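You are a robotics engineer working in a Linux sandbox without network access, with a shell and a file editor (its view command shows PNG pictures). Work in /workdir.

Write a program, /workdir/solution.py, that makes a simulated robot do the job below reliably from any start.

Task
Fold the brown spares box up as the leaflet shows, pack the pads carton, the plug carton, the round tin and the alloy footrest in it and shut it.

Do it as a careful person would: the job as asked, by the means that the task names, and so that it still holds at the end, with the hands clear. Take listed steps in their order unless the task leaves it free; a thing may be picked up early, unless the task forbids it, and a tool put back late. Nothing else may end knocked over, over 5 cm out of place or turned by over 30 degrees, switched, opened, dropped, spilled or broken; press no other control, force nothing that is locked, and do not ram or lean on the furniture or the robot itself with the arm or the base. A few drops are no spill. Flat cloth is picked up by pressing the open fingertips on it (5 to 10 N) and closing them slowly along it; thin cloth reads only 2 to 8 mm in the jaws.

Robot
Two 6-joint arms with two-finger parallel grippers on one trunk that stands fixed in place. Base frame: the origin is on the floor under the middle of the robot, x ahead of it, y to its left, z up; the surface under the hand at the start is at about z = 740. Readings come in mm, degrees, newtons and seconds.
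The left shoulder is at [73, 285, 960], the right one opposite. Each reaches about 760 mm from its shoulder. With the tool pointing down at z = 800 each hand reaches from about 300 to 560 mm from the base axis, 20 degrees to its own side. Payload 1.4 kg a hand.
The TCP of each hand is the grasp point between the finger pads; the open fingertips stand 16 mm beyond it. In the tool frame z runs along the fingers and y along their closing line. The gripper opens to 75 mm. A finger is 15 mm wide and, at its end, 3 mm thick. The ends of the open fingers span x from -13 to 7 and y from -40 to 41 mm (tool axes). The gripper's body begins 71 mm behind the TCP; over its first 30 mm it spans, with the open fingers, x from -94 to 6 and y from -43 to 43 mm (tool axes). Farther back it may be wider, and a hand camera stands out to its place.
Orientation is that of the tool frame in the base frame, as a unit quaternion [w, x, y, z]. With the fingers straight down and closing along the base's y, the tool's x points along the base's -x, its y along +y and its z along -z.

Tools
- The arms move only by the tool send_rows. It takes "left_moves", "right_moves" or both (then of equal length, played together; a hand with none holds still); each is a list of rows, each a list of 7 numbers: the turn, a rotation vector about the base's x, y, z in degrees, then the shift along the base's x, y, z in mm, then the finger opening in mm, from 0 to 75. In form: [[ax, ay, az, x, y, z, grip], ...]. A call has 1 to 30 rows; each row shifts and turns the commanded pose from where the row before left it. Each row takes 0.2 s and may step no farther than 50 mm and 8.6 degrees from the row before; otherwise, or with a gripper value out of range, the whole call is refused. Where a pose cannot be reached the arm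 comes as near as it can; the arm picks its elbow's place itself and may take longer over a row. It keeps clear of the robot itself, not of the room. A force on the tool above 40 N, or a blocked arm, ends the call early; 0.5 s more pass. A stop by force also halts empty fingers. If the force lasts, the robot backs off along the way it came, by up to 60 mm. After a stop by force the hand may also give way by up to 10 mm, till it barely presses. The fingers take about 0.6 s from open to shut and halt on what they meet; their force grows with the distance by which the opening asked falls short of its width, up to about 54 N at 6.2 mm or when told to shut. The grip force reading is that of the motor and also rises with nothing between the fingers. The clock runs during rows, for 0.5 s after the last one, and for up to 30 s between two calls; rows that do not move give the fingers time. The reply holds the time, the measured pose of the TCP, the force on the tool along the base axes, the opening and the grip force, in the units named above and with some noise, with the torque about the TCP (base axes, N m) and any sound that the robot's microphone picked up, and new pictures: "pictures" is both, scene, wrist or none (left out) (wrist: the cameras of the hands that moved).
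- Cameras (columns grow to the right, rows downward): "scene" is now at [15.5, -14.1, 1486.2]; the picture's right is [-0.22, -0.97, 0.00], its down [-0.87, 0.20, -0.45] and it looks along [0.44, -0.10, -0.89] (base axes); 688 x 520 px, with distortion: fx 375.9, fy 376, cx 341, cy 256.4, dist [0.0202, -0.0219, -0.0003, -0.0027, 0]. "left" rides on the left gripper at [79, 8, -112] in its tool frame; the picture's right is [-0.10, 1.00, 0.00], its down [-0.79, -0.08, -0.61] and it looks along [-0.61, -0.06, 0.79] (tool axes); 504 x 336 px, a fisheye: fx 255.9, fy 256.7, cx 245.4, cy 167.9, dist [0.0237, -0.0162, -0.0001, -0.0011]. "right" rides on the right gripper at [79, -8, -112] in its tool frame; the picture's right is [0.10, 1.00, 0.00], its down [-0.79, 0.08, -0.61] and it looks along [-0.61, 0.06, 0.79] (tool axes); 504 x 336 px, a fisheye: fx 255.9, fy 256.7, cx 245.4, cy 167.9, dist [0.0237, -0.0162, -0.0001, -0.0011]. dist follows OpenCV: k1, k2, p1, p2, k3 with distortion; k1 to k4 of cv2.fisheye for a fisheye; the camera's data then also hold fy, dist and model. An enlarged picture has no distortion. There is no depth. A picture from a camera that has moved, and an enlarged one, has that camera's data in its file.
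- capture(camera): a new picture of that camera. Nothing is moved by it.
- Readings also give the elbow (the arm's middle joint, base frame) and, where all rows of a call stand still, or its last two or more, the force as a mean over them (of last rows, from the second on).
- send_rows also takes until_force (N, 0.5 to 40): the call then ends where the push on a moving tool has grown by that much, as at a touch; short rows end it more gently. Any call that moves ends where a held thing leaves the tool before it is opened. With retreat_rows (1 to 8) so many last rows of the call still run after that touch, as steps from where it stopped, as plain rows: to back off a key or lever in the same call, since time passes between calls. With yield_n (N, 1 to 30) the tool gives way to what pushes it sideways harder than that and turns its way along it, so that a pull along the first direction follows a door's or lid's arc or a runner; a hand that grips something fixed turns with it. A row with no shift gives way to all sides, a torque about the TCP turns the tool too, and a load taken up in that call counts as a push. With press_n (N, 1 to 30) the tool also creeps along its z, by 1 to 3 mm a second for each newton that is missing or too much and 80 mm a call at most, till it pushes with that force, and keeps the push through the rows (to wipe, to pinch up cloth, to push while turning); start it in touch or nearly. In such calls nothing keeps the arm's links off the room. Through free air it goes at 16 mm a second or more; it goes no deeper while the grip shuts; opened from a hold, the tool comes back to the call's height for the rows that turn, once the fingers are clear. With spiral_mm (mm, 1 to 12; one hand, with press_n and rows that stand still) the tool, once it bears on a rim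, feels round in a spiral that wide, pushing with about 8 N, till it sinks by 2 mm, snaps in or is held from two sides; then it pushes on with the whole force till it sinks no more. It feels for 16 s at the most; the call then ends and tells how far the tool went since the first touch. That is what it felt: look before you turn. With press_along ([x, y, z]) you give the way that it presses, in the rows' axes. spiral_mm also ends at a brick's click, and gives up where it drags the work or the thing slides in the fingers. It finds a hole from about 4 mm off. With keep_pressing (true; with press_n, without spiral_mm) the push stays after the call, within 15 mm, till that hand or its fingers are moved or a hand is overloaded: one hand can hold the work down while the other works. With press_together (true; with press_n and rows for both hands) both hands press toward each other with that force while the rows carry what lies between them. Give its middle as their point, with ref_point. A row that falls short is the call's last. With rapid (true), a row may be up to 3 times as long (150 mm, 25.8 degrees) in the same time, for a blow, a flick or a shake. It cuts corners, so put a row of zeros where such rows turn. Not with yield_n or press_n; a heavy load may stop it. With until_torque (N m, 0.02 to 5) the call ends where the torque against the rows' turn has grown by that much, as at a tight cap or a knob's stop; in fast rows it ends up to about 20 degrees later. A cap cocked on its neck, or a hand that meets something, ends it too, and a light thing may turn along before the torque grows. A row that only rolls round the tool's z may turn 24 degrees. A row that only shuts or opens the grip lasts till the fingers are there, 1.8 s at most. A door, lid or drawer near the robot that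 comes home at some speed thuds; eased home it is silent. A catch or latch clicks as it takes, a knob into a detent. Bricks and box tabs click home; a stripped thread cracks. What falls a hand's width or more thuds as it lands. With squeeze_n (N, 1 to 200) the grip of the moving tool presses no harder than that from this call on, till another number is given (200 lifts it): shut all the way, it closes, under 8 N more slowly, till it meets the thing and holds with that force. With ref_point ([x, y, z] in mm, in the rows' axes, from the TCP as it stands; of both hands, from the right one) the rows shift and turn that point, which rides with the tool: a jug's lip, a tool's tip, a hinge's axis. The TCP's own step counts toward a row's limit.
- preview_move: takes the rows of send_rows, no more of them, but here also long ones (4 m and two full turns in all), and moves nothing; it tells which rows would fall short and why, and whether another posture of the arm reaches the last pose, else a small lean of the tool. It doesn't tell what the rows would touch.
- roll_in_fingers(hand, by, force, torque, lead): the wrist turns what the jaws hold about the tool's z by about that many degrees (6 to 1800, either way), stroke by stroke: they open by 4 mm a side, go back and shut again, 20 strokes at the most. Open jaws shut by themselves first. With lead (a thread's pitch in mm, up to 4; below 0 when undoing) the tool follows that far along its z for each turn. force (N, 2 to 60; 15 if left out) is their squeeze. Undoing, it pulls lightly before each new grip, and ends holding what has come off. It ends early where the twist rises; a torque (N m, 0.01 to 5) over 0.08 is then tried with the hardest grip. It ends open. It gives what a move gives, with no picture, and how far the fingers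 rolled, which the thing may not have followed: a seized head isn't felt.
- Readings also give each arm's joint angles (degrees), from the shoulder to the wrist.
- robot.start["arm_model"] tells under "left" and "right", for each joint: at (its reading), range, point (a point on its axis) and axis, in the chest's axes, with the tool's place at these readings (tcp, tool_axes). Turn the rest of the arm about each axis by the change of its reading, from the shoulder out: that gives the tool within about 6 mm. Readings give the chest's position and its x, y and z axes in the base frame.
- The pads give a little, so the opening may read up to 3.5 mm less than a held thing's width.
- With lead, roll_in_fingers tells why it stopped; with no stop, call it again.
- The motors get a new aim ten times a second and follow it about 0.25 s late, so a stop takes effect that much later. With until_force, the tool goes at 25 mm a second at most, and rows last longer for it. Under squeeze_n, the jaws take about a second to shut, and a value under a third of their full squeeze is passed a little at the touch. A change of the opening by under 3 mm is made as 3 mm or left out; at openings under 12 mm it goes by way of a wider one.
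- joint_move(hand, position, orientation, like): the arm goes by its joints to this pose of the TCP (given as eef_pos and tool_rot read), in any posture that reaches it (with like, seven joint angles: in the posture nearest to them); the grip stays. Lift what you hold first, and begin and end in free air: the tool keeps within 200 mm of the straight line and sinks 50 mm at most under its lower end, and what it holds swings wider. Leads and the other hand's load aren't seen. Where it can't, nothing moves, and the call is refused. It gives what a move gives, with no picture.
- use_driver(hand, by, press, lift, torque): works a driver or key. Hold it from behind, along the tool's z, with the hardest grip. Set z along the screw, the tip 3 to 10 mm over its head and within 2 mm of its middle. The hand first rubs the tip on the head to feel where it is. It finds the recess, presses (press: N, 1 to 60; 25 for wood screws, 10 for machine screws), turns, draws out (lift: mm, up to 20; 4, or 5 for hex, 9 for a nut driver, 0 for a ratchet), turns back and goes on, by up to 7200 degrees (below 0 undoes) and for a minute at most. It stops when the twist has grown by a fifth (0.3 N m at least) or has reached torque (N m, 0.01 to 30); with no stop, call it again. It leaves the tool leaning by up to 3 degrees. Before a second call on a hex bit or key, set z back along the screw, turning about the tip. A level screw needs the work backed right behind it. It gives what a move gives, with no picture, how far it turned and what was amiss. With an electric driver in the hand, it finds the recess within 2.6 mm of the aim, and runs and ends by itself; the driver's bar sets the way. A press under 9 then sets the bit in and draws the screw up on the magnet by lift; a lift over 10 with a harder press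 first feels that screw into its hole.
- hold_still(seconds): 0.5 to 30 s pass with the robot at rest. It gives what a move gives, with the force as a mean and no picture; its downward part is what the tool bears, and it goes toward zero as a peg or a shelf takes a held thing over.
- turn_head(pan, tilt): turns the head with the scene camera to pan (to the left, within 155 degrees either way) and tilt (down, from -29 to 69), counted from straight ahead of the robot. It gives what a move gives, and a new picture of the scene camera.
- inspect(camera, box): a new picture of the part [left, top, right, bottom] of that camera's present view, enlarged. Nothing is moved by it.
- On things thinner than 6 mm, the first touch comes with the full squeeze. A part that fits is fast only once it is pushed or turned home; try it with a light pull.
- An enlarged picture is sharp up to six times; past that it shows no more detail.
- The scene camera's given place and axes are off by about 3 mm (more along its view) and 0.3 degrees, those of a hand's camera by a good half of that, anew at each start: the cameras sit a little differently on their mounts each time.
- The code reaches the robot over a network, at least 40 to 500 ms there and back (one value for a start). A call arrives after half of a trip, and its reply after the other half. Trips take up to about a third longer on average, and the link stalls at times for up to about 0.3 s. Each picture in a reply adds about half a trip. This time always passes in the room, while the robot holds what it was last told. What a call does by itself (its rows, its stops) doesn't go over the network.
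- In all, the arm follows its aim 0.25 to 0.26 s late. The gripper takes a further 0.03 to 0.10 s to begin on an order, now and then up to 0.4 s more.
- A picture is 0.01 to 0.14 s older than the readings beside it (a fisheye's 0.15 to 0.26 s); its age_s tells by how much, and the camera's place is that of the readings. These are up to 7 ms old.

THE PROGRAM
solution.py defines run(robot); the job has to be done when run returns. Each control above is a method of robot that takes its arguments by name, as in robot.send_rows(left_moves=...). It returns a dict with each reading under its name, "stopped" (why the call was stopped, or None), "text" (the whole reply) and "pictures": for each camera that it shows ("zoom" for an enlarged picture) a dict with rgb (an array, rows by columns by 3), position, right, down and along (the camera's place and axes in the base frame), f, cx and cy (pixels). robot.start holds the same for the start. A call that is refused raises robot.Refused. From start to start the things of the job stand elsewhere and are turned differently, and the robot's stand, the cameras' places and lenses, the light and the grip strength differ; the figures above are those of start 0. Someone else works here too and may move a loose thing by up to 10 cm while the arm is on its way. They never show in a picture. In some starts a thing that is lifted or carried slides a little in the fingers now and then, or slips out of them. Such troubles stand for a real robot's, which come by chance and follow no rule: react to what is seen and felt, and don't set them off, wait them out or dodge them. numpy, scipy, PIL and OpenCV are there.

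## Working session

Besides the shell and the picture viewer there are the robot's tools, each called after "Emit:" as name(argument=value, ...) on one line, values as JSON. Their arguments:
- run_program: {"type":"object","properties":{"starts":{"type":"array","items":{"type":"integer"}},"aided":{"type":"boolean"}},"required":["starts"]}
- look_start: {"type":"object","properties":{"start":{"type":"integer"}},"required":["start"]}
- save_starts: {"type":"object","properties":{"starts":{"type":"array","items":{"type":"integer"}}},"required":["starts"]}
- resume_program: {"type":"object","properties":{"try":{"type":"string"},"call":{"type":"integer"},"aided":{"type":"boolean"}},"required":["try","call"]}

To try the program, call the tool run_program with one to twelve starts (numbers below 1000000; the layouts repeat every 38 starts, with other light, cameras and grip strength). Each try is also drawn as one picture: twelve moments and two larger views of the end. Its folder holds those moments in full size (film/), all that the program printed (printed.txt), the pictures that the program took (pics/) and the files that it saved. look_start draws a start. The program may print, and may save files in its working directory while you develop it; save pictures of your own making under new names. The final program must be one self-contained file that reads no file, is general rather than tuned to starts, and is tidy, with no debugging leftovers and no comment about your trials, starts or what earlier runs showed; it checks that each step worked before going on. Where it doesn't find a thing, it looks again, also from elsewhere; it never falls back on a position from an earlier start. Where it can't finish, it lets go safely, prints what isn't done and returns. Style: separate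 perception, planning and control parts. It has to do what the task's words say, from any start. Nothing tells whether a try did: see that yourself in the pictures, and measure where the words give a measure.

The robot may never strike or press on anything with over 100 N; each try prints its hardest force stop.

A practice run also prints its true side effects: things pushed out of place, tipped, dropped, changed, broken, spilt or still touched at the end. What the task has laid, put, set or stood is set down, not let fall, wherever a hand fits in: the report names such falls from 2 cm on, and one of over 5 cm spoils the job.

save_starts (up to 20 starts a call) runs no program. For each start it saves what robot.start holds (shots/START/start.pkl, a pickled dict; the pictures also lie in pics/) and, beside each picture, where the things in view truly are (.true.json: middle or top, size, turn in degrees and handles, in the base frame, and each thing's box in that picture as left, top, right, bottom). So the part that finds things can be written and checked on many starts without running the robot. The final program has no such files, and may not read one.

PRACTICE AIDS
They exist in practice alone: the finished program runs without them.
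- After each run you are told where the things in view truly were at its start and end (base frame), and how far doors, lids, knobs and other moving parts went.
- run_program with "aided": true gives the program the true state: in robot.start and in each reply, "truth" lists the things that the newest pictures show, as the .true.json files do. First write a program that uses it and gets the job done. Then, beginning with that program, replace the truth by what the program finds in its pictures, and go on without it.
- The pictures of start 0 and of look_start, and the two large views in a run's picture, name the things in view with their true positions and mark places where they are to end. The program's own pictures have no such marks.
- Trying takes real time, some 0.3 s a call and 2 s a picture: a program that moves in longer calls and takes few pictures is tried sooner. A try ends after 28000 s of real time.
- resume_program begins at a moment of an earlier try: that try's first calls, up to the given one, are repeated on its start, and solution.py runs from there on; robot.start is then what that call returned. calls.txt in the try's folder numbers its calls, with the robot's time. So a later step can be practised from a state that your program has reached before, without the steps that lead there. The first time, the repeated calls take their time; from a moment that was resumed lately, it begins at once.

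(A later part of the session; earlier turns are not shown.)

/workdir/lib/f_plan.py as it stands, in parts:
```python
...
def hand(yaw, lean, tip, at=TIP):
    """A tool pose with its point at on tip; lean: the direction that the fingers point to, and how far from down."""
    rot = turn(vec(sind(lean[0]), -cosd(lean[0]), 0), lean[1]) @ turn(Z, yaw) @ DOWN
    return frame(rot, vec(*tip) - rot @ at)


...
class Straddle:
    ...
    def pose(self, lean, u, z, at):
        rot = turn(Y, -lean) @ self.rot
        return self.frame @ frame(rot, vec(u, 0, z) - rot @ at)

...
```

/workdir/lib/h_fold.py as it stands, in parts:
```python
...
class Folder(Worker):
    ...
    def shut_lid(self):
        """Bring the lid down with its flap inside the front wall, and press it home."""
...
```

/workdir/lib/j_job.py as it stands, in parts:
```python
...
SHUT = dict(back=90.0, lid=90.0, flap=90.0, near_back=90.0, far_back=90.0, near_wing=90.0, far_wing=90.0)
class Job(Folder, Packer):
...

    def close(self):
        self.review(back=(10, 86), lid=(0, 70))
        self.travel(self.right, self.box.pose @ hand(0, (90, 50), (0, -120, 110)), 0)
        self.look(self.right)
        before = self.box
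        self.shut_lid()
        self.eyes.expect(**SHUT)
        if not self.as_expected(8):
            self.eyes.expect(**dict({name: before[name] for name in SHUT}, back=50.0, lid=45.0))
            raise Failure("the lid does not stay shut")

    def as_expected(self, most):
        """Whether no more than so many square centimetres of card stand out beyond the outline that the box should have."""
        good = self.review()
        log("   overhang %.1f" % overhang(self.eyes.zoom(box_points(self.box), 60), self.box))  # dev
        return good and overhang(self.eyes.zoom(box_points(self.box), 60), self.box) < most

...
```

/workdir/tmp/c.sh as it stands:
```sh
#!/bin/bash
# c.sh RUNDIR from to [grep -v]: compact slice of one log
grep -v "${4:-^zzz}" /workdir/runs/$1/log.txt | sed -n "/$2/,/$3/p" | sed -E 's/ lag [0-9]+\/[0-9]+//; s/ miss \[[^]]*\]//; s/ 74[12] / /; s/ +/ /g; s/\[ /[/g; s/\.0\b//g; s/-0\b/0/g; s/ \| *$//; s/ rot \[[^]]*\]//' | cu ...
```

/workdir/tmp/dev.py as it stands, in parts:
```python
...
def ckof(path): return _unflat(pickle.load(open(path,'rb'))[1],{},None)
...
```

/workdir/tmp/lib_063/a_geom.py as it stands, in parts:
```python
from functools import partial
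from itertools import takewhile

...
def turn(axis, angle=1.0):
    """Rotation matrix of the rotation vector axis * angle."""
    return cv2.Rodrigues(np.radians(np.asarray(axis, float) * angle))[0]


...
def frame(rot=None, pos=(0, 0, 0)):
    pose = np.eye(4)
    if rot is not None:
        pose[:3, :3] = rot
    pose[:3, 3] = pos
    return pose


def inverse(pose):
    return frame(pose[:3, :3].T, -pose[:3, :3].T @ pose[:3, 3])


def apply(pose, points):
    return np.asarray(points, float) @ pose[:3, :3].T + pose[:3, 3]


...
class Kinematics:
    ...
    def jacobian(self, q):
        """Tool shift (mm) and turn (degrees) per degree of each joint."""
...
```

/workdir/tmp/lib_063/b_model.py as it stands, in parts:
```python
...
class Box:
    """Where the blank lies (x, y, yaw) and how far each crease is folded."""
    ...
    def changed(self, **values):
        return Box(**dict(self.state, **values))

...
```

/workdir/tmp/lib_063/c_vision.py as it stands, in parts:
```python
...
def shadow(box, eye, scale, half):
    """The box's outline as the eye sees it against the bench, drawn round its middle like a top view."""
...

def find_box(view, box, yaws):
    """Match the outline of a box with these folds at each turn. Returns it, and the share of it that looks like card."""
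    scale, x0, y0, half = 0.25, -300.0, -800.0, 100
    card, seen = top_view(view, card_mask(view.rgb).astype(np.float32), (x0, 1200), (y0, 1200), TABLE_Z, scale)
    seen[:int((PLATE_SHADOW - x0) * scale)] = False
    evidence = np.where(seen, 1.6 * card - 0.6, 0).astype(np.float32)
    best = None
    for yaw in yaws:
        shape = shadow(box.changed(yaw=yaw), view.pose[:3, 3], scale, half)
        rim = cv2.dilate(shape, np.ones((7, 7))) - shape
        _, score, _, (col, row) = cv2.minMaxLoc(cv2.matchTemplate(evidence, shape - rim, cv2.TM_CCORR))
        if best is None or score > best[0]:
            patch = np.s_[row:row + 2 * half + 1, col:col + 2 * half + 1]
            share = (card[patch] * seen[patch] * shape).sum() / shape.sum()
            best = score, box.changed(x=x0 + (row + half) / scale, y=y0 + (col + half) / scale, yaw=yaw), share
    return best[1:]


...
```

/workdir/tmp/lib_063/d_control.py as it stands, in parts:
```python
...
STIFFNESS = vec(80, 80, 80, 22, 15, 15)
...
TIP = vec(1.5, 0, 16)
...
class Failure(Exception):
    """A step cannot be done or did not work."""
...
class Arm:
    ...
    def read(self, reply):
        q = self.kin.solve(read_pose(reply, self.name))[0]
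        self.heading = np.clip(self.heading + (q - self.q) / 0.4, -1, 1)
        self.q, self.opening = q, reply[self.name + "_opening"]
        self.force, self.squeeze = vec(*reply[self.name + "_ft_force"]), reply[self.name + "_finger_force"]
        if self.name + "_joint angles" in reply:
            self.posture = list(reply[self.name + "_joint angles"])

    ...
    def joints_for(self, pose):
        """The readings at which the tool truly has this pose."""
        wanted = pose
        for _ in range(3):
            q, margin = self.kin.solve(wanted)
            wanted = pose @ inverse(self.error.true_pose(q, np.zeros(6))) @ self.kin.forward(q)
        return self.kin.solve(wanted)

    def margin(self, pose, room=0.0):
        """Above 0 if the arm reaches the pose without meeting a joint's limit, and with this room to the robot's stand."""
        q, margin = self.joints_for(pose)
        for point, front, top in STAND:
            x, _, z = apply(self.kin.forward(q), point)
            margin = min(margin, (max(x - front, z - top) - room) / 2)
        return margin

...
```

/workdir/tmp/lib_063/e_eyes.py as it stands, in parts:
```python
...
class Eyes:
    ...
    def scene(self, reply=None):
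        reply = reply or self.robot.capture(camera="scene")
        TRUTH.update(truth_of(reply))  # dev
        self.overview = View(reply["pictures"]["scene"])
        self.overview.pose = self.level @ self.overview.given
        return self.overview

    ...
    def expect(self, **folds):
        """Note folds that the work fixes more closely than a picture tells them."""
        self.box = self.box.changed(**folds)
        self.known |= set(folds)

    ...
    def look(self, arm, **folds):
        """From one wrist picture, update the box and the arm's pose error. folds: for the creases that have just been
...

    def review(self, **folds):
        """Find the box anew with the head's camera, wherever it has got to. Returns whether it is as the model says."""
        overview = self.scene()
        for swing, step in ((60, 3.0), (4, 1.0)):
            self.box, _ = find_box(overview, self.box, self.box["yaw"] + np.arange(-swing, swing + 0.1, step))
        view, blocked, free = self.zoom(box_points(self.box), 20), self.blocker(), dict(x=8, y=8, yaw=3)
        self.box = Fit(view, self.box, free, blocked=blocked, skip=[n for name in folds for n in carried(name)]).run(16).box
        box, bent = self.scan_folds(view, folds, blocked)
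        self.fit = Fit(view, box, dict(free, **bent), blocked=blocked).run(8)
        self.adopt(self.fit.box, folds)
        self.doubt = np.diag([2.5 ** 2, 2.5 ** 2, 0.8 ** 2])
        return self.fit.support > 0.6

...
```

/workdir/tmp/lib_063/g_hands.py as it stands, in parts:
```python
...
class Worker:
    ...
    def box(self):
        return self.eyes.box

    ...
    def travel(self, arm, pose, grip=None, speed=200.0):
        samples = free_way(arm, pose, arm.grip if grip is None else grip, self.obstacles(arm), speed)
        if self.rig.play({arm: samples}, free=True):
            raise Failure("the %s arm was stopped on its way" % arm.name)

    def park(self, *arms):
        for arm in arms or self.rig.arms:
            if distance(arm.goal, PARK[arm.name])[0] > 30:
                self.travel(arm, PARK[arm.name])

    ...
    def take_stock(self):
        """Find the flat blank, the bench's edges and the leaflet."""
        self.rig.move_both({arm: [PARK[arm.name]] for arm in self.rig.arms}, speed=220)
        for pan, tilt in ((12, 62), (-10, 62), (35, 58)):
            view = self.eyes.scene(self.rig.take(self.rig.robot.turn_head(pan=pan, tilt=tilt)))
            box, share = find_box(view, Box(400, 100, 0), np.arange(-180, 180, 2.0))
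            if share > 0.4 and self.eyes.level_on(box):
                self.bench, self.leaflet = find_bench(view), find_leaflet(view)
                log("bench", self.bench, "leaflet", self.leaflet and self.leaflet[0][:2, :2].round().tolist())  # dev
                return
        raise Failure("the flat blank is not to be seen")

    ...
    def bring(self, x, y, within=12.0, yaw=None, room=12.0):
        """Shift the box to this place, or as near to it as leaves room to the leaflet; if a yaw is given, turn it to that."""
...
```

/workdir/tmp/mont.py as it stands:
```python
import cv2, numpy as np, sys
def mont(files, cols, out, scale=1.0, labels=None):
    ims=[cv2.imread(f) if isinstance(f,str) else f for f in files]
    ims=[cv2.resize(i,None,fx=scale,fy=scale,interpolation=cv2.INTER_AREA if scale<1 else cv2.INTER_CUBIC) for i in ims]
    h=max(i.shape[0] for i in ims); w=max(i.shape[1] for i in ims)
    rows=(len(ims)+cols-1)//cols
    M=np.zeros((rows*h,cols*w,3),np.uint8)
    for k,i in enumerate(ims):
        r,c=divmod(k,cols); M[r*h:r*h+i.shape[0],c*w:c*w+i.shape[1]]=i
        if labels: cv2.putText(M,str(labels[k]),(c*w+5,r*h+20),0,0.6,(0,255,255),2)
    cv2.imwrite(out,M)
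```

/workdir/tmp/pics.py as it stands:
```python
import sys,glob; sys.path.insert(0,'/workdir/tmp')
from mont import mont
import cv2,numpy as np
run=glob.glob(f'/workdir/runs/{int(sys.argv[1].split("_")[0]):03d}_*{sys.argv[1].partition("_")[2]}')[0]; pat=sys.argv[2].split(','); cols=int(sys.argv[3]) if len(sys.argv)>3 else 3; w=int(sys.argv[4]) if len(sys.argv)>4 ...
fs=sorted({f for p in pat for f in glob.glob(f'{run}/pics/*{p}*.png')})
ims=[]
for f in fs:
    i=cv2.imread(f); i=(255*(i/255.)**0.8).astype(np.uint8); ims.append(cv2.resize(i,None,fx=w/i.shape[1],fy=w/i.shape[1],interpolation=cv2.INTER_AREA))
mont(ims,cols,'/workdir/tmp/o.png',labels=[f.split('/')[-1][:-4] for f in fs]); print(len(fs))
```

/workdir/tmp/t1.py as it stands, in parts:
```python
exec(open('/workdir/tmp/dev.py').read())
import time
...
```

View /workdir/tmp/o.png

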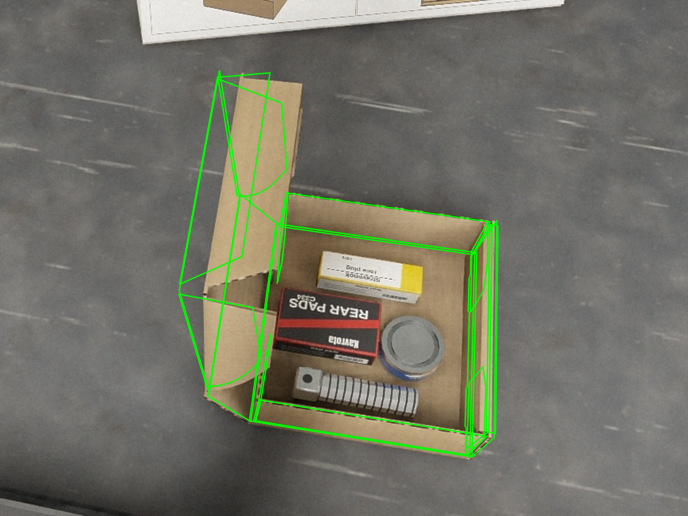

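```bash
cd /workdir; python3 - <<'E'
p='lib/c_vision.py'; s=open(p).read()
s=s.replace('''def find_box(view, box, yaws):
    """Match the outline of a box with these folds at each turn. Returns it, and the share of it that looks like card."""''','''def find_box(view, shapes, yaws):
    """Match the outline of each of these boxes at each turn. Returns the best, and the share of it that looks like card."""''')
s=s.replace('''    for yaw in yaws:
        shape = shadow(box.changed(yaw=yaw), view.pose[:3, 3], scale, half)
''','''    for box, yaw in product(shapes, yaws):
        shape = shadow(box.changed(yaw=yaw), view.pose[:3, 3], scale, half)
''')
open(p,'w').write(s)
p='lib/a_geom.py'; s=open(p).read()
s=s.replace('from itertools import takewhile','from itertools import product, takewhile')
open(p,'w').write(s)
p='lib/e_eyes.py'; s=open(p).read()
s=s.replace('find_box(overview, self.box, self.box','find_box(overview, [self.box], self.box')
s=s.replace('''    def review(self, **folds):
''','''    def choose(self, states):
        """Tell by its outline in which of these states the box is."""
        self.box, _ = find_box(self.scene(), [self.box.changed(**folds) for folds in states], np.arange(-24, 25, 4.0))

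    def review(self, **folds):
''')
open(p,'w').write(s)
p='lib/g_hands.py'; s=open(p).read()
s=s.replace('find_box(view, Box(400, 100, 0), np','find_box(view, [Box(400, 100, 0)], np')
open(p,'w').write(s)
p='lib/j_job.py'; s=open(p).read()
a=s.index('    def close(self):'); b=s.index('    def as_expected')
s=s[:a]+'''    def close(self):
        self.park()
        self.eyes.choose([dict(back=back, lid=lid, flap=60.0) for back, lid in product((35, 50, 65, 82), (3, 20, 38, 58))] + [SHUT])
        self.review(**{name: (max(0, self.box[name] - 14), min(92, self.box[name] + 14)) for name in ("back", "lid")})
        self.travel(self.right, self.box.pose @ hand(0, (90, 50), (0, -120, 110)), 0)
        self.look(self.right)
        self.shut_lid()
        self.eyes.expect(**SHUT)
        if not self.as_expected(8):
            raise Failure("the lid does not stay shut")

'''+s[b:]
open(p,'w').write(s)
E
grep -n "find_box" lib/*.py tmp/fake.py; tmp/c.sh 063_start66 "STEP find" "GAVE" "follow" | cut -c1-190 | head -80
```

```text
lib/c_vision.py:85:def find_box(view, shapes, yaws):
lib/e_eyes.py:138:        self.box, _ = find_box(self.scene(), [self.box.changed(**folds) for folds in states], np.arange(-24, 25, 4.0))
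lib/e_eyes.py:144:            self.box, _ = find_box(overview, [self.box], self.box["yaw"] + np.arange(-swing, swing + 0.1, step))
lib/g_hands.py:74:            box, share = find_box(view, [Box(400, 100, 0)], np.arange(-180, 180, 2.0))
tmp/fake.py:78:seen=lambda *a: None; overhang=lambda *a: 0.; find_box=lambda *a: (f.box,1.)
STEP find the blank and the things 0
bench (215, np.float64(-551)) leaflet [[521, -54], [543, 366]]
 find pads carton 0.84 [369. -102.] -39
 find plug carton 0.77 [368. -210.] -57
 find round tin 0.60 [283. -225.] 0
 find alloy footrest 0.61 [496. -226.] 62
 look r True #6 n 207 sup 0.98 chi 1 box 265 194 -35.2 (264 195 -35) 
 look r True #8 n 185 sup 0.98 chi 2 box 265 194 -35.2 (264 195 -35) 
 look r True #10 n 67 sup 1.00 chi 1 box 265 194 -35.2 (264 195 -35) 
 look r True #12 n 179 sup 0.85 chi 1 box 265 194 -35.2 (264 195 -35) 
CHECKPOINT 1 12
STEP clear the bench 38.2
transfer round tin [283. -225.] 45 grasp [0. 0. 0.] 2 70 to [280. -304.] 90
 find round tin 0.57 [281. -224.] 0
[45.6] down r g 70 gF 0 tip [0 0 2] off [0 0 -3] F [1 -1 2] | (264 195 -35 0) pads(368 -101 750 -39 0) plug(370 -209 750 -57 0) tin(284 -224 750 143 0) rest(498 -225 750 
[49.3] got r g 48.8 gF 14 tip [-2 1 1] off [-2 1 -4] F [1 0 2]
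[54.4] set r g 48.8 gF 15 tip [0 1 1] off [0 1 -3] F [1 2 3] | tin(282 -302 750 -172 1) 
[58.5] off
 find round tin 0.65 [278. -302.] 0
transfer plug carton [368. -210.] 123 grasp [0. 0. 0.] 2 48 to [352. -304.] 270
 find plug carton 0.70 [366. -210.] -57
[67.6] down r g 48.2 gF 0 tip [-2 0 3] off [-1 0 -2] F [1 -1 3]
[71.5] got r g 25.7 gF 16 tip [-1 0 3] off [-1 0 -2] F [0 0 3]
[84.2] set r g 25.7 gF 16 tip [0 -1 3] off [0 -1 -1] F [-2 0 5] | plug(354 -304 750 90 0) 
[88] off
 find plug carton 0.75 [350. -304.] 90
transfer pads carton [369. -102.] -39 grasp [0. 0. 0.] 2 70 to [280. -400.] 270
 find pads carton 0.82 [369. -102.] -39
[101.2] down r g 70 gF 0 tip [-1 1 3] off [-1 1 -2] F [1 0 3]
[104.8] got r g 48 gF 16 tip [-1 0 3] off [-1 0 -2] F [-1 0 4]
[111.6] set r g 48 gF 15 tip [3 -1 2] off [3 -1 -2] F [1 1 4] | pads(282 -404 751 -90 1) 
[115.7] off
 find pads carton 0.80 [279. -402.] -90
transfer alloy footrest [496. -226.] 62 grasp [0. 0. 0.] 2 42 to [412. -304.] 90
 find alloy footrest 0.64 [494. -224.] 61
[130.5] down r g 41.8 gF 0 tip [-1 -2 3] off [-1 -2 -2] F [-1 0 1]
[134.4] got r g 20 gF 15 tip [-1 -2 3] off [-1 -2 -2] F [-3 -2 4]
[139.5] set r g 20 gF 16 tip [0 0 2] off [0 0 -2] F [-1 1 4] | rest(415 -303 750 91 0) 
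[144.5] off
 find alloy footrest 0.63 [409. -302.] 92
CHECKPOINT 2 49
STEP lay the blank out 146.4
 look l True #52 n 203 sup 0.99 chi 3 box 265 194 -35.2 (264 195 -35) 
 look l True #54 n 121 sup 0.98 chi 1 box 265 194 -35.2 (264 195 -35) 
 look l True #56 n 177 sup 0.96 chi 1 box 265 194 -35.2 (264 195 -35) 
 look l True #58 n 76 sup 0.97 chi 2 box 265 194 -35.2 (264 195 -35) 
 look r True #61 n 204 sup 0.99 chi 1 box 265 194 -35.2 (264 195 -35) 
 look r True #63 n 186 sup 0.99 chi 2 box 265 194 -35.2 (264 195 -35) 
[195.1] drag [[0, -6, 0], [94, -20, 0]] | (286 173 -36 0) 
[198.2] drag [[-2, 0, 0], [27, 3, 0]] | (287 167 -36 0) 
[200.2] drag [[-3, 1, 0], [15, 3, 0]]
[203.8] dragged
 weak look 0.24 n 55
 weak look 0.24 n 55
 look l False #72 n 55 sup 0.24 chi 2 box 342 123 -11.2 (286 167 -36) 
 look HEAD True #76 n 334 sup 1.00 chi 2 box 288 166 -36.1 (286 167 -36) 
 look l True #78 n 142 sup 0.96 chi 2 box 289 166 -36.1 (286 167 -36) 
[230.8] drag [[3, -6, 0], [95, -7, 0]] | (292 156 -35 0) 
[233.8] drag [[0, 1, 0], [43, 7, 0]] | (295 150 -35 0) 
TROUBLE the right arm cannot reach [569. -1. 760.]
 look HEAD True #92 n 345 sup 0.99 chi 2 box 297 149 -35.2 (295 150 -35) 
 look l True #94 n 235 sup 0.99 chi 1 box 297 149 -35.2 (295 150 -35) 
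 look l True #96 n 138 sup 0.98 chi 0 box 296 149 -35.3 (295 150 -35) 
 look l True #98 n 193 sup 0.99 chi 1 box 296 149 -35.2 (295 150 -35) 
 look l True #100 n 96 sup 0.97 chi 1 box 296 149 -35.2 (295 150 -35) 
[277.6] drag [[0, 3, 0]] | (269 133 -36 0) 
[280.3] dragged
 look l True #106 n 124 sup 0.99 chi 2 box 270 132 -36 (269 132 -36) 
[288.5] drag [[-2, 3, 0]] | (265 129 -34 0) 
[291.2] dragged
 look l True #112 n 116 sup 0.98 chi 1 box 266 128 -34.2 (265 129 -34) 
 look r True #115 n 201 sup 0.98 chi 1 box 266 128 -34.4 (265 129 -34) 
 look r True #117 n 187 sup 0.99 chi 1 box 266 128 -34.3 (265 129 -34) 
[317] drag [[-2, -3, 0], [124, 25, 0]] | (295 143 -35 0) 
TROUBLE the right arm cannot reach [568. 28. 760.]
 look HEAD True #130 n 345 sup 0.99 chi 1 box 296 142 -35.5 (295 144 -35) 
 look l True #132 n 233 sup 0.99 chi 1 box 297 143 -35.5 (295 144 -35) 
 look l True #134 n 139 sup 0.98 chi 1 box 296 143 -35.5 (295 144 -35) 
 look l True #136 n 191 sup 0.99 chi 1 box 296 142 -35.5 (295 144 -35) 
 look l True #138 n 99 sup 0.98 chi 1 box 296 142 -35.5 (295 144 -35) 
```

```bash
cd /workdir; tmp/c.sh 063_start49 "STEP find" "STEP lay" | grep -v "look " | cut -c1-170 | head -90; echo ......; tmp/c.sh 063_start49 "STEP turn the ears" "STEP roll" | grep "find\|transfer"; echo ....; tmp/c.sh 063_start49 "STEP pack the pads" "GAVE" | grep -v "look " | head -50; cat runs/063_start49/printed.txt | tail; grep -h bench runs/063_start49/log.txt | head -1
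```

```text
STEP find the blank and the things 0
bench (np.float64(303), np.float64(-391)) leaflet [[756, 59], [900, 453]]
 find pads carton 0.79 [442. -192.] -180
 find plug carton 0.75 [592. -48.] -23
 find round tin 0.66 [435. -40.] 0
 find alloy footrest 0.54 [698. -58.] 123
CHECKPOINT 1 15
STEP clear the bench 44.2
transfer pads carton [442. -192.] 0 grasp [0. 0. 0.] 2 70 to [352. -304.] 90
 find pads carton 0.80 [434. -192.] -180
[51.5] down r g 70.1 gF 0 tip [1 -1 5] off [1 -1 0] F [0 -1 3] | (463 238 21 0) pads(438 -195 750 180 0) plug(588 -53 750 -23 0) tin(432 -44 750 -45 0) rest(694 -62 750 1
[55.4] got r g 48 gF 17 tip [1 0 5] off [1 0 0] F [0 -2 4]
[62] set r g 48 gF 17 tip [1 0 7] off [0 0 3] F [-4 1 7] | pads(362 -311 751 -90 0) 
[66] off
 find pads carton 0.82 [356. -304.] -90
transfer round tin [435. -40.] 45 grasp [0. 0. 0.] 2 70 to [436. -304.] 90
 find round tin 0.59 [432. -40.] 0
[77.7] down r g 69.4 gF 0 tip [1 1 6] off [1 1 1] F [-4 -3 2]
[81.5] got r g 48 gF 16 tip [0 1 4] off [0 1 -1] F [-2 0 3]
[88.2] set r g 48 gF 16 tip [-1 1 6] off [-1 1 2] F [-4 0 6] | tin(445 -310 750 0 0) 
[92.2] off
 find round tin 0.58 [436. -306.] 0
transfer plug carton [592. -48.] -23 grasp [0. -36. 0.] -3 48 to [508. -304.] 270
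 find plug carton 0.79 [586. -54.] -23
[106.3] down r g 47.7 gF 0 tip [5 0 8] off [1 0 1] F [-12 -6 3]
[109.9] got r g 25.6 gF 14 tip [7 3 10] off [2 3 4] F [-7 -4 1]
[116.6] set r g 25.6 gF 14 tip [5 0 9] off [0 0 4] F [-4 0 5] | plug(516 -302 750 -90 0) 
[120.7] off | plug(511 -300 750 -88 0) 
 find plug carton 0.78 [503. -300.] -88
 find alloy footrest 0.64 [691. -62.] 125
[143.8] raked alloy footrest r g 0 gF 41 tip [617 -114 796] off [-1 -2 -5] F [0 2 -3] | rest(598 -134 750 123 0) 
 find alloy footrest 0.57 [602. -130.] 125
transfer alloy footrest [602. -130.] 125 grasp [-12. 0. 0.] 2 42 to [556. -304.] 90
 find alloy footrest 0.67 [596. -134.] 125
[164.4] down r g 41.9 gF 0 tip [1 -5 9] off [1 -3 1] F [-9 -4 2]
[168] got r g 20.5 gF 15 tip [0 -7 10] off [0 -5 2] F [-10 -4 2] | rest(606 -128 750 125 0) 
[173] set r g 20.5 gF 15 tip [-3 -4 10] off [-3 -2 3] F [-3 0 5] | rest(569 -308 750 89 0) 
[176.8] off | rest(565 -309 750 89 0) 
 find alloy footrest 0.64 [558. -304.] 91
CHECKPOINT 2 57
STEP lay the blank out 178.9
......
 find pads carton 0.79 [368. -305.] -89
 find plug carton 0.71 [516. -294.] -87
 find round tin 0.69 [448. -306.] 0
 find alloy footrest 0.63 [570. -304.] 91
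....
STEP pack the pads carton 1217.5
transfer pads carton [368. -305.] 91 grasp [0. 0. 0.] 2 70 to [395. -50.] 87
 find pads carton 0.73 [358. -308.] -90
[1231.7] down r g 70.1 gF 0 tip [-1 1 5] off [-1 1 0] F [-1 1 3] | back=33 
[1235.5] got r g 48 gF 16 tip [-1 2 5] off [-1 2 0] F [-2 1 3]
[1243.1] set r g 48 gF 16 tip [3 1 4] off [2 1 0] F [-2 -1 3] | pads(398 -50 753 -94 0) 
[1247.2] off | far_back=92 
 find pads carton 0.84 [398. -47.] -93
pack pads carton off 4.3 [0. 33. 3.]
CHECKPOINT 13 517
STEP pack the plug carton 1248.8
transfer plug carton [516. -294.] 93 grasp [0. 0. 0.] 2 48 to [448. -79.] 87
 find plug carton 0.65 [508. -298.] -88
[1259.9] down r g 48.3 gF 0 tip [0 1 4] off [0 1 -1] F [0 0 2]
[1263.7] got r g 25.6 gF 15 tip [0 1 4] off [0 1 -1] F [-3 0 4]
[1266.8] set r g 0 gF 14 tip [-184 -60 72] off [0 0 0] F [0 -1 0] | plug(533 -297 750 -85 0) STOP row 6 (right hand): the held thing left the tool
[1270.2] off
 find plug carton 0.68 [536. -292.] -85
pack plug carton off 236 [151. -206. 0.]
pack plug carton off None [151. -204. 0.]
TROUBLE the plug carton lies where the hand cannot take it
pack plug carton off None [150. -204. 0.]
TROUBLE the plug carton lies where the hand cannot take it
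pack plug carton off None [149. -205. 0.]
TROUBLE the plug carton lies where the hand cannot take it
pack plug carton off None [150. -204. 0.]
TROUBLE the plug carton lies where the hand cannot take it
GAVE UP pack the plug carton
Trouble: the plug carton lies where the hand cannot take it
Trouble: the plug carton lies where the hand cannot take it
Trouble: the plug carton lies where the hand cannot take it
Trouble: the plug carton lies where the hand cannot take it
bench (np.float64(303.0), np.float64(-391.0)) leaflet [[756.0, 59.0], [900.0, 453.0]]
```

```bash
cd /workdir; ls runs/063_start66/pics | grep png | tr '\n' ' '; python3 tmp/pics.py 063_start66 scene 3 1500; grep -n "drag" runs/063_start66/joints.txt | head; cat runs/063_start66/stops.txt 2>/dev/null | head -20; grep -l "^\[.*\] *set r g [0-9]\.*[0-9]* " runs/0[3-6]*/log.txt
```

```text
000_left.png 000_right.png 000_scene.png 002_scene.png 003_zoom.png 004_zoom.png 007_right.png 009_right.png 012_right.png 014_right.png 017_right.png 027_right.png 029_right.png 042_right.png 045_right.png 054_right.png 058_right.png 067_right.png 071_left.png 073_left.png 076_left.png 078_left.png 082_right.png 084_right.png 095_left.png 099_scene.png 100_zoom.png 102_left.png 117_scene.png 118_zoom.png 120_left.png 122_left.png 124_left.png 127_left.png 133_left.png 140_left.png 144_right.png 146_right.png 159_scene.png 160_zoom.png 162_left.png 164_left.png 166_left.png 169_left.png 175_left.png 182_left.png 185_right.png 187_right.png 201_scene.png 202_zoom.png 204_left.png 206_left.png 208_left.png 210_left.png 217_left.png 223_left.png 227_right.png 229_right.png 6
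runs/055_start0/log.txt
runs/055_start11/log.txt
runs/056_start12/log.txt
runs/057_start11/log.txt
runs/063_start49/log.txt
```

View /workdir/runs/063_start66/film.png

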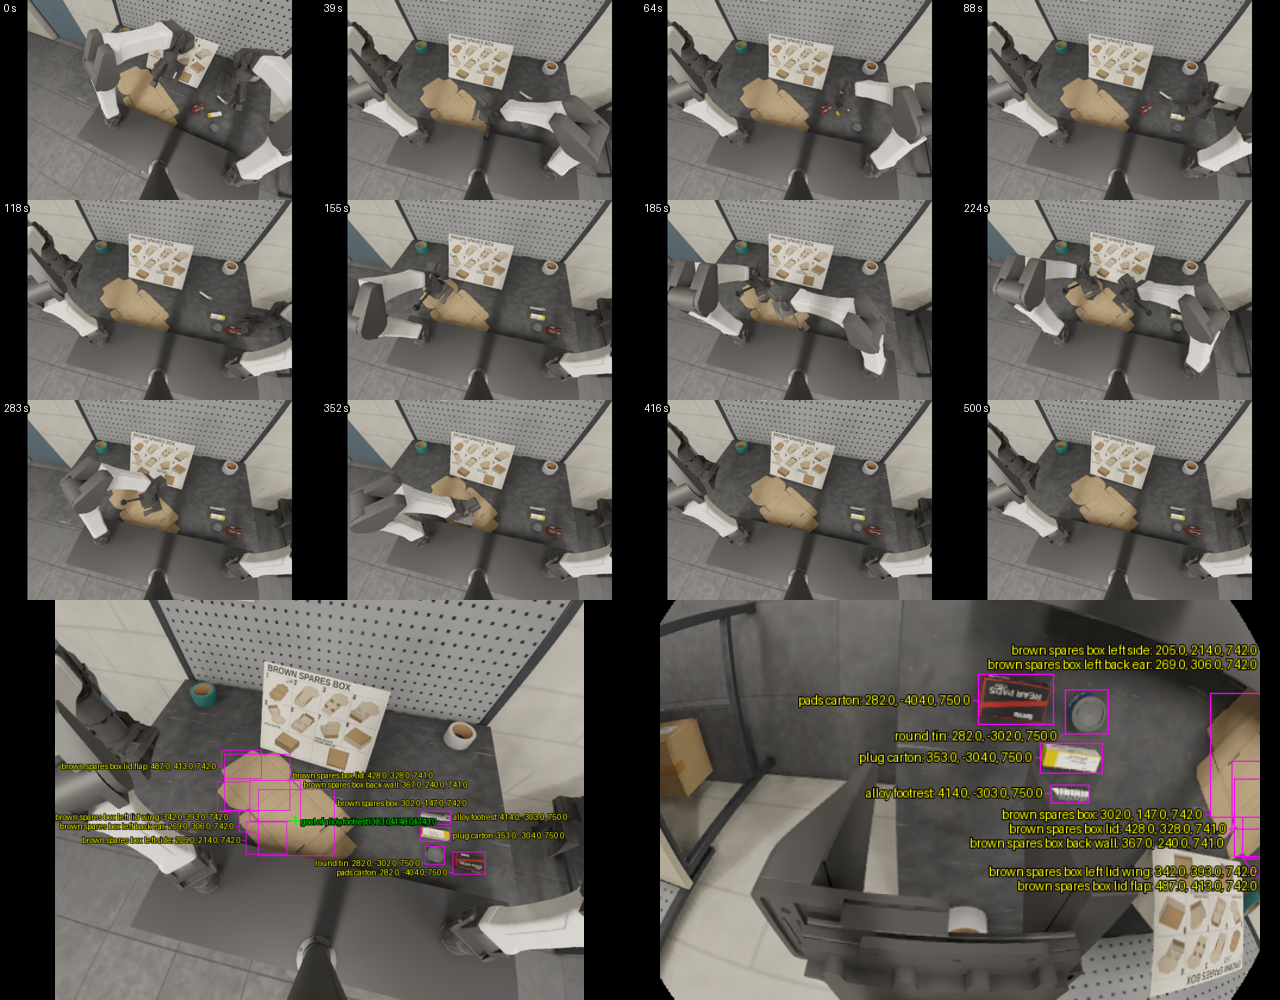

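```bash
cd /workdir; cat > tmp/t2.py <<'E'
exec(open('/workdir/tmp/dev.py').read())
job=ckof('runs/063_start66/ck_2_49.pkl')
print(job.leaflet[0].round())
def drag(spots, goal):
    self=job
    print('box',[round(job.box[k]) for k in ('x','y','yaw')],'goal',[round(goal[k]) for k in ('x','y','yaw')])
    for arm, places in spots.items():
        options = [(hand(yaw, (yaw, lean), apply(self.box.pose, spot) + Z * lean / 10), apply(goal.pose, spot) - apply(self.box.pose, spot), spot, lean, yaw)
                   for spot in places for lean in (0, 10, 20, 30)[2 * len(spots) - 2:] for yaw in (-60 * arm.side, -35 * arm.side)]
        o = max(options, key=lambda option: min(8, *(arm.margin(frame(pos=option[1] * share + Z * height) @ option[0]) for share in (0, 1) for height in (0, 75))))
        print(arm.name,o[1:],apply(inverse(job.box.pose)@o[0],[TIP+Y*39,TIP-Y*39]).round())
    raise Failure('x')
job.drag=drag
for b in ((265,194,-35.2),(289,166,-36.1),(266,128,-34.3)):
    job.eyes.box=job.box.changed(x=b[0],y=b[1],yaw=b[2])
    try: job.bring(375,125,40,yaw=5)
    except Failure: pass
E
python3 tmp/t2.py; grep -h -A4 "STEP lay" runs/063_start*/log.txt | grep -c drag; for d in runs/063_start*; do echo $d; tmp/c.sh $(basename $d) "STEP lay" "STEP work" | grep "drag " | sed -E 's/^\[[0-9.]+\] //; s/ (pads|plug|tin|rest)\([^)]*\)//g' | tr '\n' ';' | cut -c1-420; echo; done
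```

```text
[[ 521.  -54.  740.]
 [ 543.  366.  740.]
 [ 706.  -63.  740.]
 [ 728.  356.  740.]
 [ 613.  -59. 1005.]
 [ 635.  361. 1005.]]
box [265, 194, -35] goal [348, 125, -11]
left (array([ 39. , -50.2,   0. ]), array([  0. , 115. ,   2.8]), 20, -60) [[ 16. 150.   5.]
 [-16.  80.   5.]]
right (array([140.1, -41.4,   0. ]), array([ 115. , -100. ,    2.8]), 20, 60) [[  76. -104.    5.]
 [ 154.  -96.    5.]]
box [289, 166, -36] goal [342, 125, -12]
left (array([  9.3, -21.5,   0. ]), array([  0. , 115. ,   2.8]), 20, -60) [[ 16. 151.   5.]
 [-16.  79.   5.]]
right (array([110.5, -14.3,   0. ]), array([ 115. , -100. ,    2.8]), 20, 60) [[  76. -104.    5.]
 [ 154.  -96.    5.]]
box [266, 128, -34] goal [351, 125, -10]
left (array([40.8, 15.1,  0. ]), array([  0. , 115. ,   2.8]), 20, -60) [[ 17. 150.   5.]
 [-17.  80.   5.]]
right (array([141.6,  25.5,   0. ]), array([ 115. , -100. ,    2.8]), 20, 60) [[  76. -103.    5.]
 [ 154.  -97.    5.]]
0
runs/063_start38
drag [[59, 91, 0]] | (325 32 40 0) STOP row 5 (left hand): F 40 N;drag [[-12, -12, 0]] | (374 110 45 0) STOP row 11 (left hand): F 40 N;drag [[32, 30, 0], [-18, -5, 0]] | (377 114 43 0) STOP row 7 (left hand): F 40 N;drag [[7, 12, 0], [-4, -5, 0]] | (384 123 38 0) STOP row 6 (left hand): F 40 N;drag [[-24, -18, 0], [6, -9, 0]] | (390 132 34 0) ;drag [[25, 6, 0], [-25, -14, 0]];drag [[17, 6, 0], [-11, -4, 0]] | (392 1

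runs/063_start41
drag [[8, -12, 0], [-12, -7, 0]] | (370 145 12 0) ;drag [[5, -6, 0], [-6, -4, 0]] | (369 142 10 0) ;drag [[0, -1, 0], [0, 1, 0]] | (368 138 8 0) ;

runs/063_start43
drag [[7, -7, 0]] | (372 155 13 0) ;drag [[1, 0, 0]] | (377 150 13 0) ;drag [[8, -11, 0], [-11, -16, 0]] | (380 143 11 0) ;drag [[0, 0, 0], [-2, -4, 0]] | (382 132 9 0) ;

runs/063_start47
drag [[2, -1, 0]] | (360 154 33 0) ;drag [[40, -8, 0], [-19, -28, 0]] | (366 147 28 0) STOP row 7 (left hand): F 40 N;drag [[14, 2, 0], [-1, 0, 0]] | (373 135 21 0) ;drag [[12, 1, 0], [-1, -1, 0]];drag [[33, -3, 0], [-26, -16, 0]];drag [[22, 0, 0], [-13, -8, 0]] | (375 130 17 0) STOP row 4 (left hand): F 40 N;drag [[-16, 3, 0], [9, 5, 0]] | (386 126 9 0) ;

runs/063_start49
drag [[0, -1, 0]] | (407 157 16 0) ;drag [[4, 0, 0], [-18, -14, 0]] | (390 134 13 0) ;drag [[0, 2, 0], [-1, -5, 0]] | (384 125 9 0) ;

runs/063_start50
drag [[3, -7, 0]] | (362 133 10 0) ;

runs/063_start55
drag [[0, 0, 0]] | (401 143 -31 0) ;drag [[-24, 4, 0], [1, -8, 0]] | (388 130 -21 0) ;drag [[1, 0, 0], [1, -5, 0]] | (383 129 -18 0) ;drag [[-18, 8, 0], [3, 2, 0]] | (378 123 -7 0) ;drag [[0, 2, 0], [-2, -3, 0]] | (374 127 -4 0) ;drag [[-11, 2, 0], [7, 2, 0]] | (376 123 -1 0) ;drag [[-8, 2, 0], [4, 2, 0]];drag [[-2, 2, 0], [-1, -1, 0]] | (375 125 2 0) ;

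runs/063_start59
drag [[-19, -6, 0], [-5, -11, 0]] | (393 138 0 0) ;drag [[-3, 3, 0], [1, -1, 0]] | (384 130 2 0) ;

runs/063_start62
drag [[5, -6, 0]] | (381 150 5 0) ;drag [[-1, 2, 0]] | (386 143 5 0) ;

runs/063_start66
drag [[0, -6, 0], [94, -20, 0]] | (286 173 -36 0) ;drag [[-2, 0, 0], [27, 3, 0]] | (287 167 -36 0) ;drag [[-3, 1, 0], [15, 3, 0]];drag [[3, -6, 0], [95, -7, 0]] | (292 156 -35 0) ;drag [[0, 1, 0], [43, 7, 0]] | (295 150 -35 0) ;drag [[0, 3, 0]] | (269 133 -36 0) ;drag [[-2, 3, 0]] | (265 129 -34 0) ;drag [[-2, -3, 0], [124, 25, 0]] | (295 143 -35 0) ;drag [[-2, 2, 0]] | (267 130 -36 0) ;drag [[-4, 2, 0]] | (264 129 -

runs/063_start68
drag [[-1, -1, 0]] | (402 148 8 0) ;

runs/063_start74
drag [[-10, 6, 0], [-3, -15, 0]] | (364 137 -18 0) ;drag [[-6, 3, 0], [-4, -11, 0]];drag [[2, 2, 0], [-2, 0, 0]] | (359 136 -17 0) ;drag [[-11, 10, 0], [3, 0, 0]] | (363 117 -4 0) ;drag [[-1, 1, 0], [1, -1, 0]];drag [[-7, 3, 0], [10, 3, 0]] | (365 118 -1 0) ;drag [[-5, 1, 0], [3, 1, 0]] | (367 120 1 0) ;
```

```bash
cd /workdir; tmp/c.sh 063_start38 "STEP find" "STEP work" | grep "bench\|drag\|look\|TROUB" | sed -E 's/ (pads|plug|tin|rest)\([^)]*\)//g; s/ n [0-9]+ sup [0-9.]+ chi [0-9]+//' | cut -c1-130 | tail -42; cat runs/063_start*/log.txt | grep "STOP" | sed -E 's/^\[[0-9.]+\] +([a-z]+).*STOP/\1/' | sed -E 's/row [0-9]+//' | sort | uniq -c; sed -n 1,30p runs/063_start38/stops.txt | cut -c1-400
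```

```text
 weak look 0.65 n 112
 look l False #70 box 384 138 21.4 (390 132 34) 
 look HEAD True #74 box 390 133 34 (390 132 34) 
 look l True #76 box 391 134 34 (390 132 34) 
[205.3] drag [[25, 6, 0], [-25, -14, 0]]
[206.7] drag [[17, 6, 0], [-11, -4, 0]] | (392 130 30 0) STOP row 4 (left hand): F 40 N
[209.3] drag [[-4, 0, 0], [15, 5, 0]] | (398 131 27 0) 
[211.8] dragged
 weak look 0.63 n 114
 weak look 0.63 n 114
 look l False #85 box 370 122 10 (398 131 27) 
 look HEAD True #89 box 399 132 26.7 (398 131 27) 
 look l True #91 box 400 133 26.8 (398 131 27) 
[235.3] drag [[13, 1, 0], [-20, -12, 0]] | (397 131 24 0) 
[236.9] drag [[5, 3, 0], [-6, -1, 0]] | (398 129 22 0) STOP row 4 (left hand): F 40 N
[239.2] drag [[3, 1, 0], [10, 3, 0]]
[241.8] dragged
 weak look 0.61 n 113
 weak look 0.61 n 113
 look l False #100 box 368 123 5 (399 129 22) 
 look HEAD True #104 box 399 130 21.8 (399 129 22) 
 look l True #106 box 400 131 21.8 (399 129 22) 
[265.4] drag [[6, 0, 0], [-20, -12, 0]] | (396 130 19 0) 
[267.3] drag [[2, 1, 0], [-1, -2, 0]] | (396 128 18 0) 
[270.3] dragged
 look l True #114 box 397 126 18.1 (396 128 18) 
[279.4] drag [[2, -1, 0], [-18, -10, 0]] | (393 131 15 0) 
[281.3] drag [[1, 0, 0], [0, -3, 0]]
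[283.8] dragged
 look l True #122 box 394 131 15.1 (392 130 15) 
[293.1] drag [[2, -1, 0], [-18, -9, 0]]
[295] drag [[1, 0, 0], [0, -3, 0]] | (391 129 14 0) 
[297.6] dragged
 look l True #130 box 392 129 14 (391 129 14) 
[306.7] drag [[1, -1, 0], [-17, -8, 0]]
[308.6] drag [[2, 0, 0], [0, -3, 0]]
[311.2] dragged
 look l True #138 box 391 129 13.6 (390 129 14) 
[320.1] drag [[2, 0, 0], [-17, -8, 0]]
[322] drag [[2, -1, 0], [-2, -4, 0]] | (389 128 13 0) 
[324.6] dragged
 look l True #146 box 391 129 13.4 (389 128 13) 
      1 bent  (left hand): the held thing left the tool
      9 drag  (left hand): F 40 N
      1 hem  (right hand): F 40 N
      2 lever  (left hand): F 40 N
      9 lever  (left hand): the held thing left the tool
      2 pinch  (left hand): F 40 N
      2 pressed  (left hand): F 40 N
      1 set  (right hand): the held thing left the tool
      2 shut  (left hand): F 40 N
      1 shut  (left hand): the held thing left the tool
 drag [[59.0, 91.0, 0.0]]
t: 148.8
left_eef_pos: [301.1, 34.7, 760.7]
left_tool_rot: [0.002, 0.493, 0.87, -0.01]
left_ft_force: [0.3, 3.0, 1.9]
left_moment: [-0.16, 0.13, -0.12]
left_opening: 74.9
left_finger_force: 0.0
left_joint angles: [48.5, 42.5, 0.0, 98.6, 38.2, 89.0, -10.4]
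left_elbow: [190.9, 150.9, 1155.0]
right_eef_pos: [248.4, -490.9, 1001.6]
right_tool_rot: [0.028, 0.04, 0.999, -0.011]
right_ft_force: [-0.2, 0.0, -0.2]
right_moment: [-0.01, 0.0, 0.01]
right_opening: 75.0
right_finger_force: 0.1
right_joint angles: [-40.5, 3.7, 0.0, 95.4, 77.5, 89.0, -35.9]
right_elbow: [88.1, -324.0, 1223.1]
left joints allow a turn about the tool's z of: [110.0, -130.0]
chest position: [-0.1, -0.2, 960.1]
chest axes: [[1.0, 0.0, 0.0], [0.0, 1.0, 0.0], [0.0, 0.0, 1.0]]
head pan, tilt: [12.0, 62.0]
stops so far: 1, the hardest at 40 N
stopped in row 5 (left hand): the force on the tool passed its limit at 40 N (the readings are from after the stop); the commanded pose is now the measured one
 drag [[-12.0, -12.0, 0.0]]
t: 151.6
left_eef_pos: [373.6, 139.1, 758.7]
left_tool_rot: [0.007, 0.489, 0.872, -0.008]
left_ft_force: [1.6, 1.2, 2.7]
left_moment: [-0.15, 0.14, -0.09]
```

```bash
cd /workdir; cat > tmp/t3.py <<'E'
exec(open('/workdir/tmp/dev.py').read())
job=ckof('runs/063_start66/ck_2_49.pkl')
def k(arm,pose):
    q=arm.joints_for(pose)[0]; lever=pose[:3,:3]@TIP; jac=arm.kin.jacobian(q)
    swing=np.degrees(jac[:3])+np.cross(jac[3:].T,lever).T
    C=swing/STIFFNESS@swing.T/1000
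    return (C[2,:2]/C[2,2]).round(2).tolist(), np.diag(C).round(1).tolist()
for pos in ((301,35),(373,139),(320,225),(360,240),(430,230)):
    for yaw in (-60,-35,0,-90):
        print(pos,yaw,[k(job.left,hand(yaw,(yaw,lean),(*pos,743)))[0] for lean in (0,10,20,30)])
for pos in ((420,30),(305,-20)):
    for yaw in (60,35):
        print('R',pos,yaw,[k(job.right,hand(yaw,(yaw,lean),(*pos,743)))[0] for lean in (0,10,20,30)])
E
python3 tmp/t3.py; tmp/c.sh 063_start38 "STEP find" "STEP work" | grep "bench\|drag\|look\|TROUB" | sed -E 's/ (pads|plug|tin|rest)\([^)]*\)//g; s/ n [0-9]+ sup [0-9.]+ chi [0-9]+//' | cut -c1-130 | head -24; for n in 38 47; do tmp/c.sh 063_start$n "STEP find" "zzz" | grep "STOP\|^STEP" | grep -B1 STOP | grep -v "^--" | sed -E 's/ (pads|plug|tin|rest)\([^)]*\)//g' | cut -c1-140; done
```

```text
(301, 35) -60 [[0.46, -0.47], [0.69, -0.77], [0.83, -0.94], [0.86, -0.98]]
(301, 35) -35 [[0.4, -0.52], [0.67, -0.78], [0.84, -0.93], [0.88, -0.97]]
(301, 35) 0 [[0.39, -0.65], [0.65, -0.79], [0.82, -0.87], [0.87, -0.87]]
(301, 35) -90 [[0.57, -0.47], [0.7, -0.75], [0.77, -0.92], [0.78, -0.97]]
(373, 139) -60 [[0.67, -0.24], [0.94, -0.47], [1.1, -0.61], [1.14, -0.64]]
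(373, 139) -35 [[0.59, -0.29], [0.93, -0.48], [1.14, -0.6], [1.19, -0.62]]
(373, 139) 0 [[0.56, -0.4], [0.92, -0.51], [1.14, -0.57], [1.19, -0.59]]
(373, 139) -90 [[0.81, -0.24], [0.95, -0.45], [1.01, -0.59], [0.97, -0.65]]
(320, 225) -60 [[0.92, -0.05], [1.39, -0.36], [1.62, -0.53], [1.6, -0.55]]
(320, 225) -35 [[0.77, -0.12], [1.38, -0.38], [1.68, -0.51], [1.68, -0.5]]
(320, 225) 0 [[0.71, -0.31], [1.37, -0.43], [1.7, -0.48], [1.69, -0.49]]
(320, 225) -90 [[1.16, -0.05], [1.39, -0.33], [1.43, -0.53], [1.27, -0.64]]
(360, 240) -60 [[0.87, 0.01], [1.22, -0.2], [1.41, -0.34], [1.42, -0.38]]
(360, 240) -35 [[0.75, -0.05], [1.22, -0.23], [1.48, -0.32], [1.51, -0.33]]
(360, 240) 0 [[0.69, -0.2], [1.21, -0.26], [1.5, -0.3], [1.53, -0.3]]
(360, 240) -90 [[1.07, 0.01], [1.23, -0.19], [1.24, -0.35], [1.11, -0.45]]
(430, 230) -60 [[0.73, -0.01], [0.95, -0.15], [1.09, -0.25], [1.12, -0.29]]
(430, 230) -35 [[0.64, -0.05], [0.95, -0.17], [1.15, -0.24], [1.2, -0.25]]
(430, 230) 0 [[0.6, -0.15], [0.95, -0.19], [1.16, -0.22], [1.22, -0.23]]
(430, 230) -90 [[0.86, -0.01], [0.95, -0.14], [0.97, -0.25], [0.9, -0.33]]
R (420, 30) 60 [[0.35, 0.29], [0.5, 0.46], [0.59, 0.57], [0.63, 0.61]]
R (420, 30) 35 [[0.31, 0.32], [0.49, 0.47], [0.6, 0.56], [0.64, 0.6]]
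R (305, -20) 60 [[0.45, 0.49], [0.65, 0.76], [0.76, 0.91], [0.79, 0.94]]
R (305, -20) 35 [[0.4, 0.54], [0.63, 0.77], [0.77, 0.9], [0.79, 0.93]]
bench (215, np.float64(-593)) leaflet [[658, -32], [606, 384]]
 look r True #6 box 320 24 40.7 (319 23 41) 
 look r True #8 box 320 24 40.7 (319 23 41) 
 look r True #10 box 320 24 40.7 (319 23 41) 
 look r True #12 box 320 24 40.7 (319 23 41) 
STEP clear the bench 34.8
 look l True #43 box 320 24 40.7 (318 23 40) 
 look l True #45 box 320 24 40.7 (318 23 40) 
 look l True #47 box 320 24 40.7 (318 23 40) 
 look l True #49 box 320 24 40.7 (318 23 40) 
[148.8] drag [[59, 91, 0]] | (325 32 40 0) STOP row 5 (left hand): F 40 N
[151.6] drag [[-12, -12, 0]] | (374 110 45 0) STOP row 11 (left hand): F 40 N
[154.1] dragged
 look l True #56 box 373 111 45.2 (374 110 45) 
 look r True #59 box 375 110 45.2 (374 110 45) 
 look r True #61 box 375 110 45.4 (374 110 45) 
[175.4] drag [[32, 30, 0], [-18, -5, 0]] | (377 114 43 0) STOP row 7 (left hand): F 40 N
[177.3] drag [[7, 12, 0], [-4, -5, 0]] | (384 123 38 0) STOP row 6 (left hand): F 40 N
[179.6] drag [[-24, -18, 0], [6, -9, 0]] | (390 132 34 0) 
[182.1] dragged
 weak look 0.65 n 112
 weak look 0.65 n 112
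 look l False #70 box 384 138 21.4 (390 132 34) 
 look HEAD True #74 box 390 133 34 (390 132 34) 
STEP lay the blank out 119.3
[148.8] drag [[59, 91, 0]] | (325 32 40 0) STOP row 5 (left hand): F 40 N
[151.6] drag [[-12, -12, 0]] | (374 110 45 0) STOP row 11 (left hand): F 40 N
[175.4] drag [[32, 30, 0], [-18, -5, 0]] | (377 114 43 0) STOP row 7 (left hand): F 40 N
[177.3] drag [[7, 12, 0], [-4, -5, 0]] | (384 123 38 0) STOP row 6 (left hand): F 40 N
[206.7] drag [[17, 6, 0], [-11, -4, 0]] | (392 130 30 0) STOP row 4 (left hand): F 40 N
[236.9] drag [[5, 3, 0], [-6, -1, 0]] | (398 129 22 0) STOP row 4 (left hand): F 40 N
STEP fold the far side up 417.4
[462.5] lever 48 51 l g 52.9 gF 0 tip [-2 -3 5] off [0 0 0] F [-4 1 2] | far=14 STOP row 10 (left hand): F 40 N
STEP fold the near side up 550.6
[577.8] shut -5 l g 51.1 gF 6 tip [2 -2 7] off [0 0 0] F [-1 0 2] | (388 122 8 0) STOP row 9 (left hand): F 40 N
STEP turn the ears in 714.2
[750.4] drag [[-7, -77, 0], [-40, -84, 0]] | (398 94 10 0) STOP row 6 (left hand): F 40 N
STEP fold the lid's near wing up 1196.6
[1263.7] lever 48 33 l g 19 gF 2 tip [3 -1 5] off [0 0 0] F [4 1 0] | (376 -88 3 0) near_wing=83 STOP row 9 (left hand): the held thing left
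STEP lay the blank out 141.9
[199.5] drag [[40, -8, 0], [-19, -28, 0]] | (366 147 28 0) STOP row 7 (left hand): F 40 N
[234.3] drag [[22, 0, 0], [-13, -8, 0]] | (375 130 17 0) STOP row 4 (left hand): F 40 N
STEP fold the far side up 339.4
[402.6] shut -6.5 l g 31.7 gF 2 tip [7 -3 0] off [0 0 0] F [0 -1 2] | (365 133 7 0) far=48 STOP row 9 (left hand): the held thing left the t
STEP fold the near side up 442
[509.6] lever 42 48 l g 31.9 gF 3 tip [8 -2 1] off [0 0 0] F [2 -2 2] | near=55 STOP row 4 (left hand): the held thing left the tool
```

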